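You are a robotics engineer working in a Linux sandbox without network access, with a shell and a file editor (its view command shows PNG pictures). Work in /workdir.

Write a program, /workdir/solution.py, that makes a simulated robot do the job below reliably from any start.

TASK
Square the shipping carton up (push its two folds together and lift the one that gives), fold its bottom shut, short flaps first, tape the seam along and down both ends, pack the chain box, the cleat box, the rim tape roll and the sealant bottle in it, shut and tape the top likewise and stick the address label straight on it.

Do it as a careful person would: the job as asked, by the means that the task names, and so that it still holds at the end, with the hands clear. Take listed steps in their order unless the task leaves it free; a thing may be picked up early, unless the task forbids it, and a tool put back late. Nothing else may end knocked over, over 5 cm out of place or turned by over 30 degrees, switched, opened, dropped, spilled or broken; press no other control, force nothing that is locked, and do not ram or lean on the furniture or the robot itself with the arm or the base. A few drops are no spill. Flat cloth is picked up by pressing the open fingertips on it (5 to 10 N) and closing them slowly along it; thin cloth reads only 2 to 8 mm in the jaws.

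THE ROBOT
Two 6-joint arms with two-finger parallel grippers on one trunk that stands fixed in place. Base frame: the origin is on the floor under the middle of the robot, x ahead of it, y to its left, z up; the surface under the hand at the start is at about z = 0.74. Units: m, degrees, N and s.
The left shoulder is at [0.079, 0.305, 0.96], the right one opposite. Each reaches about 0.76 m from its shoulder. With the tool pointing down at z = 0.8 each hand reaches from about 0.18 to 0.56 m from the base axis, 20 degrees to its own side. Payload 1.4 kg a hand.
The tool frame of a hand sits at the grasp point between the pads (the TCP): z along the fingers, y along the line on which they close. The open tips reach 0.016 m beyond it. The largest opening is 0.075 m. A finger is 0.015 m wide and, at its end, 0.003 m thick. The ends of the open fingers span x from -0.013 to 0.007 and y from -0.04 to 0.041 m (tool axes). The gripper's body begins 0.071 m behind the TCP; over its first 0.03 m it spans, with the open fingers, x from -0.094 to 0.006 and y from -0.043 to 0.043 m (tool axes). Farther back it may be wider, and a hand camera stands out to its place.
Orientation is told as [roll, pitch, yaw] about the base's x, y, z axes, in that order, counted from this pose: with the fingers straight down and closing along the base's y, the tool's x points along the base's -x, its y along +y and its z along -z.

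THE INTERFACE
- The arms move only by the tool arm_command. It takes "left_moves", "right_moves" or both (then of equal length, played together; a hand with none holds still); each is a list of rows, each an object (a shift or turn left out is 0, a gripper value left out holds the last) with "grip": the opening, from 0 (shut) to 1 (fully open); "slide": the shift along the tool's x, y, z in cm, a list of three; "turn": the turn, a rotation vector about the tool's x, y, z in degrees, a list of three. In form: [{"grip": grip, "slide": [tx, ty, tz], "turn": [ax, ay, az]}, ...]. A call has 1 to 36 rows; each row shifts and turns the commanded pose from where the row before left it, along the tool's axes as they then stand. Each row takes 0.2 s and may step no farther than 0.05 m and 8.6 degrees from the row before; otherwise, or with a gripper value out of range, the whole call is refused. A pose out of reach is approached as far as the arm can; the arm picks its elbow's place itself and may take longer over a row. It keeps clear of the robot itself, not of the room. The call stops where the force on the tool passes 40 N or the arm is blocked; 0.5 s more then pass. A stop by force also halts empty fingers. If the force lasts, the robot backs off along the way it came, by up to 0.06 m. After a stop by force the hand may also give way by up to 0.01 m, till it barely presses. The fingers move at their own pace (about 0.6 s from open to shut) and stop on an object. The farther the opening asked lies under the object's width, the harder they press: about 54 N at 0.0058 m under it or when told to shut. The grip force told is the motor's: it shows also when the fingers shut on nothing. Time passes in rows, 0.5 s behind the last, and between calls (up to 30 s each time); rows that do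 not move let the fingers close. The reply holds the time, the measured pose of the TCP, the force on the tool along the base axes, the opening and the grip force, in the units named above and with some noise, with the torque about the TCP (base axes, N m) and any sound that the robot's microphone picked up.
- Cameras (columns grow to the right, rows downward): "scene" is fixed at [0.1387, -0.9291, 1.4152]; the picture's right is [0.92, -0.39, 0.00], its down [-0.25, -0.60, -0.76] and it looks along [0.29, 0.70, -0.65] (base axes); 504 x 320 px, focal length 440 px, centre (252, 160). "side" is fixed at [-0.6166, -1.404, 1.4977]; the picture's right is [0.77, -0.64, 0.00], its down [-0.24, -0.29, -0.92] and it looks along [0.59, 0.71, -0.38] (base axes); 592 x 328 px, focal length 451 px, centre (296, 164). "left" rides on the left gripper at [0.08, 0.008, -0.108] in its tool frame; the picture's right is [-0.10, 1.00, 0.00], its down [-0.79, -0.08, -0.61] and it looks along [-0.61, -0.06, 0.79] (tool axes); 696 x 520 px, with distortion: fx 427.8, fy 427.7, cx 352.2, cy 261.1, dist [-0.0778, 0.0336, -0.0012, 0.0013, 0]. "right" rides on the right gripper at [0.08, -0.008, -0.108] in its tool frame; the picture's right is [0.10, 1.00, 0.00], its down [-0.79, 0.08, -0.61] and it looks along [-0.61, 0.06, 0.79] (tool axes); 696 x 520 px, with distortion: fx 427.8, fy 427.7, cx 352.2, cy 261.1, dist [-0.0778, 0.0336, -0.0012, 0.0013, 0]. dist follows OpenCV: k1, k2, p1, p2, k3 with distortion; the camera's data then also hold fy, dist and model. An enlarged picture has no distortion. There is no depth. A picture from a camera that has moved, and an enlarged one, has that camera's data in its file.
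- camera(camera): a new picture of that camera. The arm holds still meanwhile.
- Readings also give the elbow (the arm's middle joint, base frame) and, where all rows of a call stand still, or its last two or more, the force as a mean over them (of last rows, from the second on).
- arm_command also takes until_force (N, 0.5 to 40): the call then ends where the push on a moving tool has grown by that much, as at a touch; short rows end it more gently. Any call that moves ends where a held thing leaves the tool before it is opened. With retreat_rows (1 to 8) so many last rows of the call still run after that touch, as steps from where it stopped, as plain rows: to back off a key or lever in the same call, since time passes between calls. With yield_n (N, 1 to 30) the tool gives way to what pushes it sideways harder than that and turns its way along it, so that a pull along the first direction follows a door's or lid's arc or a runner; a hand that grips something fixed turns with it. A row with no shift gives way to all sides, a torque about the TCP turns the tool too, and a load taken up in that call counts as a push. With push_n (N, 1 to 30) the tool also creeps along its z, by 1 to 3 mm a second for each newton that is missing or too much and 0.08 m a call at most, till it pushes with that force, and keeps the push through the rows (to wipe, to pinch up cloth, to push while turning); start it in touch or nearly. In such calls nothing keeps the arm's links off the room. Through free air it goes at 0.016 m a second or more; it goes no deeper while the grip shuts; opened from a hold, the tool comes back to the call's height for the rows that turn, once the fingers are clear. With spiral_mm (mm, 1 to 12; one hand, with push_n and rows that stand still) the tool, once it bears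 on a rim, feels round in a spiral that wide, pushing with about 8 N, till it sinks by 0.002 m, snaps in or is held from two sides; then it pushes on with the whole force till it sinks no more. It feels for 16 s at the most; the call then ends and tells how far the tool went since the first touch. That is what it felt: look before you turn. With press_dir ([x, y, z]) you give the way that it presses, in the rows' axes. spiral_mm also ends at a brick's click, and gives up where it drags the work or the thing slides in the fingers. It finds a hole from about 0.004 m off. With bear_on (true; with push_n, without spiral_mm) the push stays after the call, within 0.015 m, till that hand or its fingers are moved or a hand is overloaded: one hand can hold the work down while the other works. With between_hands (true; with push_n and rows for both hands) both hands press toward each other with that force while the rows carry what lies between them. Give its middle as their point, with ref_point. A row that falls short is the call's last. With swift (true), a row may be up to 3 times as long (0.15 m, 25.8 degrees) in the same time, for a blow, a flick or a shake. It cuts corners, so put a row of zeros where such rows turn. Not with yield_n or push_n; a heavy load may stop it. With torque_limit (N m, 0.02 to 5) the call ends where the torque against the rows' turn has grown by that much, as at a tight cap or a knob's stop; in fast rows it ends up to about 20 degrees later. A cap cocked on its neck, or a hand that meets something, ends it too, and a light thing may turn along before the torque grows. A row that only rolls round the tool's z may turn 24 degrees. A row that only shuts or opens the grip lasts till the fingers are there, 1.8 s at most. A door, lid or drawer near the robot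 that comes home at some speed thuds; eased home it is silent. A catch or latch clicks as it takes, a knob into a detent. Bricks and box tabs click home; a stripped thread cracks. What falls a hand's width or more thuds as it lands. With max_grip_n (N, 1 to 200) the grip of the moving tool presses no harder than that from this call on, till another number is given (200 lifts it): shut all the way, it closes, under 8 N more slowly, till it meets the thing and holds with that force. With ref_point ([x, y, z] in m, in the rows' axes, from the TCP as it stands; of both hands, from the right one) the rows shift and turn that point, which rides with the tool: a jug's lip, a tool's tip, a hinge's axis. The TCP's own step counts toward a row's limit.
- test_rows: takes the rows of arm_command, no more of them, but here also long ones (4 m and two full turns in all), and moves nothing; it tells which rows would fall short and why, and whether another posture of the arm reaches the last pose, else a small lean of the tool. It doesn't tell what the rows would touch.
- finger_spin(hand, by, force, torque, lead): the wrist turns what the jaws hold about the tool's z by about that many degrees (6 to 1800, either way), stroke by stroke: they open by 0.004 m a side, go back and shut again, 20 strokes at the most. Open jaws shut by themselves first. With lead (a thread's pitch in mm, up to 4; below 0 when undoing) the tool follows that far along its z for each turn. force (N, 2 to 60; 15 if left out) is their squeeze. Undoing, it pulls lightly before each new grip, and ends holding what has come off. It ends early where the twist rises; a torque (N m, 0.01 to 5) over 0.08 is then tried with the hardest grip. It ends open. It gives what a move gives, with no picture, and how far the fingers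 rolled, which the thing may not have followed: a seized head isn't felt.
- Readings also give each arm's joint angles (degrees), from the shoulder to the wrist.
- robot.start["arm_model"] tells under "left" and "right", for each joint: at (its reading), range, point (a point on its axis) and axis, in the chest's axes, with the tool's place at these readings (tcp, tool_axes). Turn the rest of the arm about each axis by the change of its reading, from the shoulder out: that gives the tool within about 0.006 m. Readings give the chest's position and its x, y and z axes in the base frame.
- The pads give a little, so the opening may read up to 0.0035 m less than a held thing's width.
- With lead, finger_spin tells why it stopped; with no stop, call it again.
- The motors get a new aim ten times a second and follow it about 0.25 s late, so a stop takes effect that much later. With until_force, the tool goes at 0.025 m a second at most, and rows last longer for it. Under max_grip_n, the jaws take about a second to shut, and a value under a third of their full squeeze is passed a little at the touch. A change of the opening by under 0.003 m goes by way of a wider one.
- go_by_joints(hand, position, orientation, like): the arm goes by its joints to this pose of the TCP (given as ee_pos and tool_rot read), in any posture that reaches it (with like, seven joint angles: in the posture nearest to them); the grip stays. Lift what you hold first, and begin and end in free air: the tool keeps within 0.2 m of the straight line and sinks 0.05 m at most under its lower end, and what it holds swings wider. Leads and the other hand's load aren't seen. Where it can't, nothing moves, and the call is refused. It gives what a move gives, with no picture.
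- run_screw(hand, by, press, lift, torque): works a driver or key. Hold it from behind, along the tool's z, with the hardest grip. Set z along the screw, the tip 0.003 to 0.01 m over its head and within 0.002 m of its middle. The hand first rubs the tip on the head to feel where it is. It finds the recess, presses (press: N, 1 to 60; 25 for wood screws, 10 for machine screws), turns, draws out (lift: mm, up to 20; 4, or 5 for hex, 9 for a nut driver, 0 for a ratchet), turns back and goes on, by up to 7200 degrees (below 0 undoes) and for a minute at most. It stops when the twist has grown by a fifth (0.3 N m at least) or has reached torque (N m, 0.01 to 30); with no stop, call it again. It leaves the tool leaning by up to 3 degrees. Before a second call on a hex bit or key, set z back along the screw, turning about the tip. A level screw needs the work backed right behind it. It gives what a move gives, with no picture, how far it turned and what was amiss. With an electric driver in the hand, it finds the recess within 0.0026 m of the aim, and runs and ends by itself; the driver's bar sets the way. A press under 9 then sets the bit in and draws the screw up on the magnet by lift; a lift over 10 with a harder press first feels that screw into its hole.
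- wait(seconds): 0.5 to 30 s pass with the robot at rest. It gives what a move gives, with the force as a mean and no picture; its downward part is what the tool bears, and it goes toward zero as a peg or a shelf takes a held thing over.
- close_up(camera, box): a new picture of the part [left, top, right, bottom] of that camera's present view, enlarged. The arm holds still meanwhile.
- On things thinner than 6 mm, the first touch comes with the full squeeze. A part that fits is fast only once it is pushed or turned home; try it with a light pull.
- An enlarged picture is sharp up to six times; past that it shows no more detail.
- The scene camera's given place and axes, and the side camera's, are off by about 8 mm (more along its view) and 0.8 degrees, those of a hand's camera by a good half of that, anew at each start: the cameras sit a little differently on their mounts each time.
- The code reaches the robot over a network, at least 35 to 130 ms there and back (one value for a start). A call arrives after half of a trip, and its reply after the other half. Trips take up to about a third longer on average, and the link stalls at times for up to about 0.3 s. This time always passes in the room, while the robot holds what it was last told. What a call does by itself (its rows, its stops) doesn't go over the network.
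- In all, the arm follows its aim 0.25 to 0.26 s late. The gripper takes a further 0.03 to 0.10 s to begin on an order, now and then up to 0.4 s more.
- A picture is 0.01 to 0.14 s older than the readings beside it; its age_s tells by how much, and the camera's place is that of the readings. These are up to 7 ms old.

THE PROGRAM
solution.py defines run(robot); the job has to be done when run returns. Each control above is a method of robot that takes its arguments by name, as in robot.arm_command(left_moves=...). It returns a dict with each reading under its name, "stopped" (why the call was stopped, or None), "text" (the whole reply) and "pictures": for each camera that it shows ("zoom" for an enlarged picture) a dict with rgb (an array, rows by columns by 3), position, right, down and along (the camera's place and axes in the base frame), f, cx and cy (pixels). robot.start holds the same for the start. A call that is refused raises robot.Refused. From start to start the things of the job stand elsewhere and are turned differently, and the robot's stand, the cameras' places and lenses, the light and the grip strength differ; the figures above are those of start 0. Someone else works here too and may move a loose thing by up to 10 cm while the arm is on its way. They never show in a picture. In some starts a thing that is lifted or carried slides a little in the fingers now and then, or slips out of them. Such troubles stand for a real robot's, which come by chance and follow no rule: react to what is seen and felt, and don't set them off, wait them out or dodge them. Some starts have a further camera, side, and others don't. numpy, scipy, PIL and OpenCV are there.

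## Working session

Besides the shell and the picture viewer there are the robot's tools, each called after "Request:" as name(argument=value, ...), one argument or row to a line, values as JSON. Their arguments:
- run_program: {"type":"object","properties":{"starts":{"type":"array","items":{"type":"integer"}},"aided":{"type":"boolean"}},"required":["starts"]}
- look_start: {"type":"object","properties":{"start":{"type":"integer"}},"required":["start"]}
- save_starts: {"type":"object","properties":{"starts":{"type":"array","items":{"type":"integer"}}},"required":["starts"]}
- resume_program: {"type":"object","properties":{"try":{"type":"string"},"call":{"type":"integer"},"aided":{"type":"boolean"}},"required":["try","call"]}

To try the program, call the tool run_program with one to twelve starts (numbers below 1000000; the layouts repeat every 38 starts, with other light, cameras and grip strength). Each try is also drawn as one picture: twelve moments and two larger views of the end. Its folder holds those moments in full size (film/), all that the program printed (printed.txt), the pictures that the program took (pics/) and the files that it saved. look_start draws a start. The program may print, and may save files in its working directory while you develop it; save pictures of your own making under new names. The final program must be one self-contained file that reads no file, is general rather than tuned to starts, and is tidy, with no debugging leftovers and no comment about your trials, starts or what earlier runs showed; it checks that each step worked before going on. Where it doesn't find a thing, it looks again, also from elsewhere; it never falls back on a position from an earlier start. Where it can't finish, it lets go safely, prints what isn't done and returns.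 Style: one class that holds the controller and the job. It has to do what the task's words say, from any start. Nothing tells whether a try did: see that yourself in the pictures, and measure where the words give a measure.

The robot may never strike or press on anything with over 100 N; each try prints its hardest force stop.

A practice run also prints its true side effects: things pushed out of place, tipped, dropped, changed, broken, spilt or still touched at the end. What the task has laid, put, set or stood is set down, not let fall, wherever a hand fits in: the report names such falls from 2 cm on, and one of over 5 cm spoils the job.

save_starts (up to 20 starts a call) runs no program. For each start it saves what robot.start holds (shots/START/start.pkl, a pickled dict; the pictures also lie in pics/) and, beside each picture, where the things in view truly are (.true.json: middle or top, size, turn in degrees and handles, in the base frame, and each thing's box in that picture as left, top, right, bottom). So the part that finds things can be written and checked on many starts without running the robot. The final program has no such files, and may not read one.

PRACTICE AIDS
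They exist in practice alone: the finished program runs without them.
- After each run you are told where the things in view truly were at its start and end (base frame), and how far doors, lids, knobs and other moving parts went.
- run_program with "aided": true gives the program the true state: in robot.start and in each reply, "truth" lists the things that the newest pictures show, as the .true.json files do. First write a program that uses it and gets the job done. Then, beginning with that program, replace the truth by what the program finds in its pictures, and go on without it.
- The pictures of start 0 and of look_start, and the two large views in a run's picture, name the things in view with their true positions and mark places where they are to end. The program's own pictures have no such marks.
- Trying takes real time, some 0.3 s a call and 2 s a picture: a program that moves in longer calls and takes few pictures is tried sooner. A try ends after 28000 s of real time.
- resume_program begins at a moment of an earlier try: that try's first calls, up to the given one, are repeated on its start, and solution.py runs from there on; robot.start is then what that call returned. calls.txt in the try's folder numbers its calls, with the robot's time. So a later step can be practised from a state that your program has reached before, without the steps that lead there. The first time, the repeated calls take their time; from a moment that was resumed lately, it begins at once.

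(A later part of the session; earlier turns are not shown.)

```bash
cd /workdir && ls && wc -l job.py dev.py && cat solution.py
```

```text
L.sh
__pycache__
dev.py
e1.py
ed.py
geo.py
job.py
kin.py
l.sh
last.sh
lib.py
lib2.py
log.txt
mont.py
off.py
pics
py
runs
s.sh
shots
show.sh
solution.py
start0
study1.py
study2.py
study3.py
study4.py
tmp
vis.py
 1585 job.py
  131 dev.py
 1716 total
import sys; sys.path.insert(0,'/workdir')
from dev import *
def run(robot):
    Dev(robot,tries=2,last=6,loud=('open_up','nudge','tape','hold_down','brace')).run()
```

```bash
cd /workdir && sed -n 1,420p job.py
```

```text
"""Erects a shipping carton, tapes its bottom, packs it, tapes its top and labels it."""
import contextlib
import functools
import itertools
import math
from types import SimpleNamespace

import cv2
import numpy as np
from scipy.ndimage import gaussian_filter1d
from scipy.spatial.distance import cdist
from scipy.spatial.transform import Rotation

X, Y, Z = np.eye(3)
HANDS = ('left', 'right')
SIDE = {'left': 1, 'right': -1}
NONE = np.zeros(3)

# Arm: link lengths, joint ranges, joint stiffness (N m per radian), how far the links bend, unread, for each degree that
# a motor gives, and how much each joint moves the hand.
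UPPER, FORE, WRIST, PALM, ASIDE, CRANK = 0.264, 0.2521, 0.074, 0.1663, 0.044, 13.77
LOW = np.array([-148., -88, 2, -88, 2, -118])
HIGH = np.array([173., 118, 175, 88, 178, 118])
FLEX = np.array([0.14, 0.14, 0.14, 0.05, 0.07, 0.07])
STIFFNESS = np.array([80, 80, 80, 10, 10, 10]) / (1 + FLEX)
SWAY = np.array([1, 1, 0.8, 0.5, 0.4, 0.2])
TRAIL = 14.5
# Balls around the wrist's motor and the forearm: metres along the motor's axis, shares of the wrist and of the forearm, radius.
ARM_BALLS = np.array([[0.04, 0, 0, 0.035], [0.068, 0, 0, 0.035], *([0, 1, share / 5, 0.045] for share in range(6))])
# The plate that carries the arms, and the mast on it: centre, axes, half sizes.
TRUNK = [(np.array([0.04, 0, 0.8]), np.eye(3), np.array([0.125, 0.45, 0.065])), (np.array([-0.05, 0, 1.3]), np.eye(3), np.array([0.04, 0.04, 0.5]))]
DOWN = np.diag([-1., 1, -1])
TIP, CORNER = np.array([-0.003, 0, 0.016]), np.array([0.005, 0.003, 0.016])

# Carton: half length and half width between the walls' middles, length of a short wall, wall height, flap length, thickness.
LONG, SHORT, GABLE, WALL, FLAP, BOARD = 0.105, 0.0765, 0.15, 0.106, 0.075, 0.003
TABLE, CELL, CARD_SPACING = 0.74, 0.005, 0.72
TABLE_TOP = np.array([0.6, 0, TABLE - 0.05]), np.eye(3), np.array([0.45, 1.5, 0.05])
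SPOT, SEAM = np.array([0.41, -0.15, TABLE]), 135
HANDOVER = np.array([0.34, 0.05, TABLE])
FLAPS = (('left', False), ('right', False), ('left', True), ('right', True))

# How the hands lean (see tool, told from the seam) while they fold the flaps, by the flaps' angle.
SHORT_LEANS = {'left': {0: (-40, 0, 0), 100: (-48, 0, 0), 150: (-24, -2, 0)},
               'right': {0: (12, 33, 136), 100: (22, 18, 136), 135: (26, 16, 148), 150: (20, 15, 152)}}
LONG_LEANS = {'left': {0: (-46, -26, -26), 90: (-42, -22, -26)}, 'right': {0: (5, 48, 130), 90: (5, 47, 145)}}
PIVOT_LEANS = {'left': (-50, 0, -45), 'right': (24, 42, 0)}

# Standing up: share of the way and of the turn, lift, tilt of the carton, pitch of the hand.
STANDING_UP = ((0, 0, 0, 0, 30), (0.05, 0, 0, 15, 33), (0.25, 0.1, 0.01, 30, 42), (0.6, 0.5, 0.015, 42, 53),
               (1, 1, 0.012, 52, 63), (1, 1, 0, 62, 68), (1, 1, 0, 78, 74), (1, 1, 0, 90, 80))
# Laying down: the fingertips' place across the seam, their height, their squeeze and their distance from the walls.
LAYING_DOWN = ((-0.04, 0.118, 0), (-0.04, 0.118, 6), (-0.03, 0.17, 6), (-0.015, 0.2, 6), (0.015, 0.195, 6), (0.03, 0.116, 6),
               (0.03, 0.118, 0), (0.03, 0.13, 0, 0.03))

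# Goods: half sizes, weight, and how far under their top the fingertips take them.
GOODS = {'chain box': (np.array([0.0525, 0.025, 0.014]), 2, 0.014), 'cleat box': (np.array([0.035, 0.0225, 0.013]), 0.8, 0.013),
         'rim tape roll': (np.array([0.028, 0.028, 0.0135]), 0.3, 0.013), 'sealant bottle': (np.array([0.018, 0.018, 0.037]), 0.6, 0.032)}
ROUND = ('rim tape roll', 'sealant bottle')
# How they go in: the fingertips' place along and across the seam, the hand's lean and turn, and the grip's offset from the middle.
PACKING = {'chain box': (0.036, 0.022, 15, -13, -0.003), 'cleat box': (-0.058, 0.008, 18, 175, 0),
           'rim tape roll': (0.043, -0.04, 6, 83, 0.001), 'sealant bottle': (-0.012, -0.048, 3, 88, 0.001)}

# Tape gun, in its own axes (x from the handle to the roller, z up as it lies): where it is held, its roller and its bulk.
GUN_GRASP, ROLLER, ROLLER_RADIUS = np.array([-0.07, -0.017, 0]), np.array([0.1415, -0.051, 0]), 0.012
GUN_HOLD = Rotation.from_euler('xy', [180, -25], degrees=True).as_matrix()
GUN_BALLS = np.array([[-0.14, -0.017, 0, 0.02], [-0.11, -0.017, 0, 0.02], [-0.04, -0.017, 0, 0.02], [0.036, 0.009, 0, 0.058],
                      [0.1, -0.025, 0, 0.03], [0.1415, -0.051, -0.016, 0.015], [0.1415, -0.051, 0.016, 0.015]])

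# Label: the fingertips' distance from its middle and their height, as they peel it off and as they lay it on.
PEELING = ((0.082, 0.005), (0.057, 0), (0.042, 0), (0.045, 0.01), (0.052, 0.04), (0.062, 0.09))
LAYING = ((0.011, 0.09), (0.011, 0.07), (0.024, 0.055), (0.034, 0.035), (0.039, 0.011))

# Colours: hue angle and its leeway, and half of the usual strength, in the plane of log(red / green) and log(blue / green).
COLOURS = {'brown': (-55, 20, 0.26), 'yellow': (-79, 12, 0.7), 'red': (-3, 25, 0.55), 'blue': (140, 28, 0.4), 'green': (-150, 30, 0.35)}
# How far a camera's model may be off: joints (degrees), mount (mm and degrees) and the arm's base (mm).
ARM_DOUBT = np.array([0.6, 0.5, 0.5, 2.7, 1.6, 3, 0.8, 0.4, 1.2, 0.3, 0.3, 0.3, 11, 4, 4])
FIXED_DOUBT = np.array([0, 0, 0, 0, 0, 0, 10, 10, 10, 0.7, 0.7, 0.7, 0, 0, 0])


def unit(v):
    return np.asarray(v, float) / math.hypot(*v)


def sin(degrees):
    return math.sin(math.radians(degrees))


def cos(degrees):
    return math.cos(math.radians(degrees))


def heading(azimuth):
    return np.array([cos(azimuth), sin(azimuth), 0.])


def azimuth(v):
    return math.degrees(math.atan2(v[1], v[0]))


def wrap(angle, period=360):
    return (angle + period / 2) % period - period / 2


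def cross(a, b):
    return np.array([a[1] * b[2] - a[2] * b[1], a[2] * b[0] - a[0] * b[2], a[0] * b[1] - a[1] * b[0]])


def spin(vector):
    """Rotation matrix for a rotation vector in degrees."""
    return cv2.Rodrigues(np.radians(np.asarray(vector, float)))[0]


def turn(axis, degrees):
    return spin(unit(axis) * degrees)


def turn_between(a, b):
    """Rotation vector, in degrees and in the axes of a, that takes frame a to frame b."""
    return Rotation.from_matrix(a.T @ b).as_rotvec(degrees=True)


def frame(z, x):
    z = unit(z)
    x = unit(x - z * np.dot(x, z))
    return np.array([x, cross(z, x), z]).T


def tool(bearing, along, across, camera):
    """Tool axes: the fingers lean along a bearing and to the right of it; the camera's side is turned from it."""
    lean = heading(bearing) * along + heading(bearing - 90) * across
    return spin(cross(lean, Z)) @ frame(-Z, heading(bearing + camera))


def blend(table, key):
    """The row of a table {key: values} at this key, interpolated."""
    return [np.interp(key, list(table), column) for column in zip(*table.values())]


def forward(hand, q):
    """Joint points, joint axes, TCP and tool axes for six joint angles."""
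    side = SIDE[hand]
    out = heading(-side * q[0])
    across = np.array([-out[1], out[0], 0])
    upper, fore, wrist = (out * sin(a) + Z * cos(a) for a in (q[1], q[1] + q[2] - CRANK, q[1] + q[2] + q[3]))
    base = np.array([0.06, 0.3 * side, 0.96])
    shoulder = base + 0.02 * out
    elbow = shoulder + UPPER * upper
    pitch = elbow + FORE * fore
    yaw = pitch + WRIST * wrist
    axis = cross(across, wrist)
    z = wrist * sin(q[4]) - side * across * cos(q[4])
    x = axis * cos(q[5]) - side * cross(z, axis) * sin(q[5])
    return (np.array([base, shoulder, elbow, pitch, yaw, yaw]),
            np.array([-side * Z, across, across, across, -side * axis, -side * z]),
            yaw + PALM * z + ASIDE * x, np.array([x, cross(z, x), z]).T)


def inverse(hand, tcp, axes):
    """Joint angles for a pose of the TCP, and how many degrees they keep from their limits."""
    side = SIDE[hand]
    x, z = axes[:, 0], axes[:, 2]
    yaw = tcp - ASIDE * x - PALM * z - [0.06, 0.3 * side, 0.96]
    out = unit([yaw[0], yaw[1], 0])
    across = np.array([-out[1], out[0], 0])
    wrist = unit(z - across * (z @ across))
    pitch = yaw - WRIST * wrist
    ahead, up = pitch @ out - 0.02, pitch[2]
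    span = math.hypot(ahead, up)
    bend = math.degrees(math.acos(min(max((span ** 2 - UPPER ** 2 - FORE ** 2) / (2 * UPPER * FORE), -1), 1)))
    lean = azimuth([up, ahead]) - azimuth([UPPER + FORE * cos(bend), FORE * sin(bend)])
    axis = cross(across, wrist)
    q = np.array([-side * azimuth(out), lean, bend + CRANK, wrap(azimuth([wrist[2], wrist @ out]) - lean - bend - CRANK),
                  90 + side * azimuth([z @ wrist, z @ across]), -side * azimuth([axis @ x, cross(axis, x) @ z])])
    return q, min(*(q - LOW), *(HIGH - q), bend - 15 - 1000 * max(span - UPPER - FORE, 0))


def hand_balls(opening):
    """Balls (x, y, z, radius in tool axes) that fill the gripper; the first 30 are the fingers."""
    balls = []
    for s in (1, -1):
        y = s * opening / 2
        balls += [np.linspace([0.001, y + s * 0.005, -0.004, 0.004], [-0.006, y + s * 0.012, -0.065, 0.012], 5),
                  np.linspace([-0.03, y + s * 0.005, 0, 0.004], [-0.088, y + s * 0.012, -0.055, 0.012], 6),
                  [[-0.04, y + s * 0.012, -0.05, 0.012]], [[x, y + s * 0.002, z, 0.002] for x, z in ((0.003, 0.014), (-0.009, 0.014), (-0.017, 0.008))]]
    balls += [np.linspace([-0.012, y, -0.075, 0.016], [-0.083, y, -0.075, 0.016], 4) for y in (-0.03, 0, 0.03)]
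    balls += [np.linspace([-0.046, 0, -0.11, 0.031], [-0.046, 0, -0.18, 0.031], 3), [[-0.085, 0, -0.098, 0.016]],
              np.linspace([0, 0, -0.124, 0.007], [0.06, 0, -0.124, 0.007], 4), [[0.085, 0, -0.121, 0.02]]]
    return np.vstack(balls)


def arm_balls(hand, q, held):
    """The balls of the hand (held, in tool axes), the wrist and the forearm in the base frame."""
    points, joint_axes, tcp, axes = forward(hand, q)
    balls = np.concatenate([held, ARM_BALLS])
    balls[:len(held), :3] = tcp + held[:, :3] @ axes.T
    balls[len(held):, :3] = points[4] + ARM_BALLS[:, :3] @ [SIDE[hand] * joint_axes[4], points[3] - points[4], points[2] - points[3]]
    return balls


def pillar(hand, q):
    """The balls of an arm's base and upper arm."""
    points = forward(hand, q)[0]
    return np.insert(np.vstack([points[0] - Z * 0.06, np.linspace(points[1], points[2], 7)]), 3, 0.045, axis=1)


def box_gaps(balls, boxes):
    """How far each ball is from the nearest of the boxes (centres, axes, half sizes)."""
    centres, axes, halves = boxes
    out = np.abs(axes.transpose(0, 2, 1) @ (balls[:, :3].T - centres[..., None])) - halves[..., None]
    return (np.sqrt((np.maximum(out, 0) ** 2).sum(1)) + np.minimum(out.max(1), 0)).min(0) - balls[:, 3]


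def ball_gap(a, b):
    return (cdist(a[:, :3], b[:, :3]) - a[:, 3:] - b[:, 3]).min()


def hidden(points, eye, boxes):
    """Which of the points one of the boxes hides from an eye."""
    rays = points[:, None] + unit(eye - points.mean(0)) * np.arange(0.012, min(np.linalg.norm(eye - points[0]), 0.3), 0.012)[:, None]
    return box_gaps(np.insert(rays.reshape(-1, 3), 3, 0.004, axis=1), boxes).reshape(len(points), -1).min(1) < 0


def block(x, y, z):
    return np.array(list(itertools.product(x, y, z)), float)


def drum(radius, z, x=0., y=0.):
    return np.array([[x + radius * cos(a), y + radius * sin(a), end] for end in z for a in range(0, 360, 20)])


def tube_shape(angle):
    """The carton as it comes, lying on a long wall with the short ones at this angle; x runs from that wall's middle to the right fold."""
    rise, normal = X * cos(angle) + Z * sin(angle), Z * cos(angle) - X * sin(angle)
    left, right = Z * 0.004 - X * LONG, Z * 0.004 + X * LONG
    walls = ((left, X, 2 * LONG, -Z, 0.128), (right, rise, GABLE, -normal, 0.124),
             (left, rise, GABLE, normal, 0.124), (left + rise * GABLE, X, 2 * LONG, Z, 0.128))
    return [start + block((slot, length - slot), (-half, half), (0, BOARD)) @ [way, Y, out]
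            for start, way, length, out, tip in walls for slot, half in ((0, WALL / 2), (BOARD, tip))], []


def carton_shape(foot, skew, sway, *angles):
    """The open carton on flaps of length foot, x along the seam; angles of the left and right short and long flaps."""
    ends, sides = X * LONG, (Y * cos(skew) + X * sin(skew)) * SHORT
    corners = np.array([ends * a * (1 + BOARD / 2 / LONG) + sides * b * (1 + BOARD / 2 / SHORT) for a in (1, -1) for b in (1, -1)])
    top = Y * sway + Z * (foot + WALL + 0.001)
    parts = [np.vstack([corners, corners + Y * sway + Z * foot, corners + top])]
    for angle, out, edge, low in zip(angles, (ends, -ends, -sides, sides), (sides, sides, ends, ends), (0.004, 0.004, 0, 0)):
        along, normal = Z * cos(angle) - unit(out) * sin(angle), unit(out) * cos(angle) + Z * sin(angle)
        parts.append(top - Z * low + out + block((-1, 1), (0, FLAP), (-BOARD / 2, BOARD / 2)) @ np.array([edge - unit(edge) * BOARD, along, normal]))
    return parts, []


def box_shape(name):
    """One of the boxes, which have a white stripe along an edge of their top."""
    x, y, z = np.outer(GOODS[name][0] - [0, 0.0007, 0.0012], (-1, 1))
    stripe = y[0] + 0.004
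    return [block(x, (stripe, y[1]), z), block(x, (y[0], y[0] + 0.0003), z)], [block(x, (y[0], stripe), (z[1], z[1] + 0.0003))]


def bottle_shape():
    return ([drum(0.01, (0.025, 0.037)), drum(0.018, (0.003, 0.01)), drum(0.018, (-0.03, -0.026))],
            [drum(0.018, (-0.037, -0.03)), drum(0.018, (-0.026, 0.003)), np.vstack([drum(0.018, (0.01, 0.015)), drum(0.01, [0.025])])])


def finger_shape(opening):
    blade = [[0.005, 0, 0.016], [0.005, 0.0025, 0.016], [-0.0055, 0, 0.014], [-0.048, 0, -0.035], [0.007, 0.008, -0.02], [0.007, 0, -0.047]]
    wedge = [[0.007, 0, 0.003], [0.006, 0.0305, -0.068], [0.006, 0, -0.068], [-0.06, 0, -0.068]]
    return [(np.array(part) + Y * opening / 2) * [1, side, 1] for part in (blade, wedge) for side in (1, -1)], []


LABEL = block((-0.038, 0.038), (-0.057, 0.057), [0])
# What can be found in pictures: its colour, and a function that gives its convex parts of that colour and its other parts.
SHAPES = {
    'flat carton': ('brown', tube_shape), 'carton': ('brown', carton_shape), 'sealant bottle': ('green', bottle_shape),
    'fingers': ('black', finger_shape), 'card': ('white', lambda: ([block((0, 0.306), (-0.21, 0.21), (-0.003, 0))], [])),
    'chain box': ('blue', lambda: box_shape('chain box')), 'cleat box': ('red', lambda: box_shape('cleat box')),
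    'rim tape roll': ('yellow', lambda: ([drum(0.0275, (-0.0135, 0.0135))], [])),
    'tape gun': ('red', lambda: ([block((-0.151, -0.023), (-0.0275, -0.0075), (-0.014, 0.016)), drum(0.0354, (0.024, 0.026), 0.0364, 0.01)],
                                 [drum(0.055, (-0.025, 0.024), 0.0364, 0.01)])),
    'address label': ('white', lambda: ([LABEL], [block((-0.06, 0.06), (-0.034, 0.084), (-0.075, 0))])),
    'loose label': ('white', lambda: ([LABEL], []))}


def axes_of(pose):
    """A pose is x, y, z, yaw, pitch and roll, and then whatever else the thing's shape depends on."""
    return spin(Z * pose[3]) @ spin(Y * pose[4]) @ spin(X * pose[5])


def doubt_of(name, pose):
    """How far the pose of a thing that stands on the table may be off; a round one has no yaw to be found."""
    shape = {'carton': [0, 5, 0.002, 4, 4, 4, 4], 'flat carton': 0.1 * pose[6:]}.get(name, [])
    return np.r_[0.02, 0.02, 0.0005, 10 * (name not in ROUND or pose[4] != 0), 0, 0, shape]


def solids(name, pose):
    """The corners of a thing's parts in the base frame, and for each part its range of them and whether it has the thing's colour."""
    painted, plain = SHAPES[name][1](*pose[6:])
    ends = np.cumsum([0, *map(len, painted + plain)])
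    return pose[:3] + np.vstack(painted + plain) @ axes_of(pose).T, [(a, b, i < len(painted)) for i, (a, b) in enumerate(zip(ends, ends[1:]))]


def bounds(name, pose):
    """Boxes (centre, axes, half sizes) that enclose a thing's parts."""
    boxes = []
    if name == 'carton':
        top = pose[6] + WALL
        for angle, out, width in zip(pose[9:], (X * LONG, -X * LONG, -Y * SHORT, Y * SHORT), (SHORT, SHORT, LONG, LONG)):
            along = Z * cos(angle) - unit(out) * sin(angle)
            boxes += [(out + Z * top / 2, frame(Z, out), np.array([BOARD, width, top / 2])),
                      (out + Z * top + along * FLAP / 2, frame(along, unit(out) + Z), np.array([BOARD, width, FLAP / 2]))]
    elif name == 'tape gun':
        boxes = [(np.array([0.036, 0.01, 0]), turn(Z, angle), np.array([0.055, 0.023, 0.028])) for angle in range(0, 180, 45)]
        boxes += [(np.array([x, y, 0]), np.eye(3), np.array(half)) for x, y, *half in ((-0.08, -0.017, 0.075, 0.011, 0.018), (0.11, -0.03, 0.045, 0.035, 0.029))]
    else:
        parts = sum(SHAPES[name][1](*pose[6:]), [])
        boxes = [((part.max(0) + part.min(0)) / 2, np.eye(3), np.ptp(part, axis=0) / 2)
                 for part in (parts if len(parts) < 4 else [np.vstack(parts)])]
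    axes = axes_of(pose)
    return [(pose[:3] + axes @ centre, axes @ own, half) for centre, own, half in boxes]


def stack(boxes):
    return [np.array(part) for part in zip(*boxes)]


def goods_balls(name, pose):
    """Balls that roughly fill one of the goods."""
    half = GOODS[name][0]
    return np.insert(pose[:3] + block(*np.outer(half - min(half), (-1, 0, 1))) @ axes_of(pose).T, 3, min(half), axis=1)


def pixels(view, place, points):
    """Where points show in a view whose camera has this place and these axes."""
    seen = (points - place[0]) @ place[1]
    x, y = np.moveaxis(seen[..., :2] / np.maximum(seen[..., 2:], 0.01), -1, 0)
    k1, k2, p1, p2 = view.distortion
    r = np.minimum(x * x + y * y, 2)
    gain = 1 + k1 * r + k2 * r * r
    return np.stack([x * gain + 2 * p1 * x * y + p2 * (r + 2 * np.minimum(x * x, 2)),
                     y * gain + 2 * p2 * x * y + p1 * (r + 2 * np.minimum(y * y, 2))], -1) * view.focal + view.centre


def sample(image, spots):
    """The image at these places (rows of them); nothing outside it."""
    return cv2.remap(image, spots.astype(np.float32), None, cv2.INTER_LINEAR)


def paint(image, spots, value):
    cv2.fillConvexPoly(image, cv2.convexHull(np.clip(spots * 16, -1e6, 1e6).round().astype(np.int32)), value, shift=4)


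def render(size, spots, corners, parts, eye):
    """A picture with 2 where a thing shows its colour, 1 where it shows its other parts and 0 elsewhere."""
    image = np.zeros(size, np.uint8)
    for a, b, painted in sorted(parts, key=lambda part: -np.linalg.norm(corners[part[0]:part[1]].mean(0) - eye)):
        paint(image, spots[a:b], 1 + painted)
    return image


def colour_map(view, colour):
    """From 0 to 1, how much each pixel has this colour."""
    if colour == 'black':
        return np.clip(1.3 - 1.3 * view.rgb.mean(2, dtype=np.float32) / view.brightness, 0, 1)
    if colour == 'white':
        return np.clip(0.5 + np.log(view.rgb.mean(2, dtype=np.float32) / view.brightness + 0.01), 0, 1)
    hue, leeway, half = COLOURS[colour]
    red, blue = view.tint.astype(np.float32)
    along, aside = red * float(cos(hue)) + blue * float(sin(hue)), blue * float(cos(hue)) - red * float(sin(hue))
    return np.clip(along / (2 * half), 0, 1) * np.clip(3 - 2.5 * np.abs(aside) / (np.abs(along) * float(np.radians(leeway)) + 0.03), 0, 1)


Trouble = RuntimeError


class Packer:
    """The controller of both arms and the steps of the job."""

    def __init__(self, robot):
        self.robot = robot
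        self.reading = robot.start
        self.errors = {camera: np.zeros(15) for camera in robot.start['pictures']}
        self.mount = dict.fromkeys(HANDS, NONE)
        self.point = {hand: TIP for hand in HANDS}
        self.load = {hand: (0, NONE) for hand in HANDS}
        self.cargo = {hand: np.zeros((0, 4)) for hand in HANDS}
        self.things = {}
        self.fixtures = [TABLE_TOP]
        self.lenses = {}
        self.front = self.bare = self.gun_home = None
        self.adrift = set()
        self.heard, self.failures = '', 0
        self.random = np.random.default_rng(0)
        self.sent = {hand: self.read_pose(hand) for hand in HANDS}
        self.goal = {hand: (*self.pose(hand), NONE) for hand in HANDS}

    # ---- arms ----

    def call(self, control, **arguments):
        try:
            reply = getattr(self.robot, control)(**arguments)
        except self.robot.Refused as refusal:
            raise Trouble(f'the robot refused a move: {refusal}') from refusal
        self.heard += ''.join(line for line in reply.get('text', '').splitlines() if 'heard' in line)
        if 'left_ee_pos' in reply:
            self.reading = reply
        return reply

    def read_pose(self, hand):
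        turned = Rotation.from_euler('xyz', self.reading[hand + '_tool_rot'], degrees=True)
        return np.array(self.reading[hand + '_ee_pos']), turned.as_matrix() @ DOWN

    def opening(self, hand):
        return self.reading[hand + '_grip_width']

    def joints(self, hand):
        q = inverse(hand, *self.read_pose(hand))[0]
        return q + self.errors[hand][:6] - FLEX * wrap(inverse(hand, *self.sent[hand])[0] - q)

    def place(self, hand, q):
```

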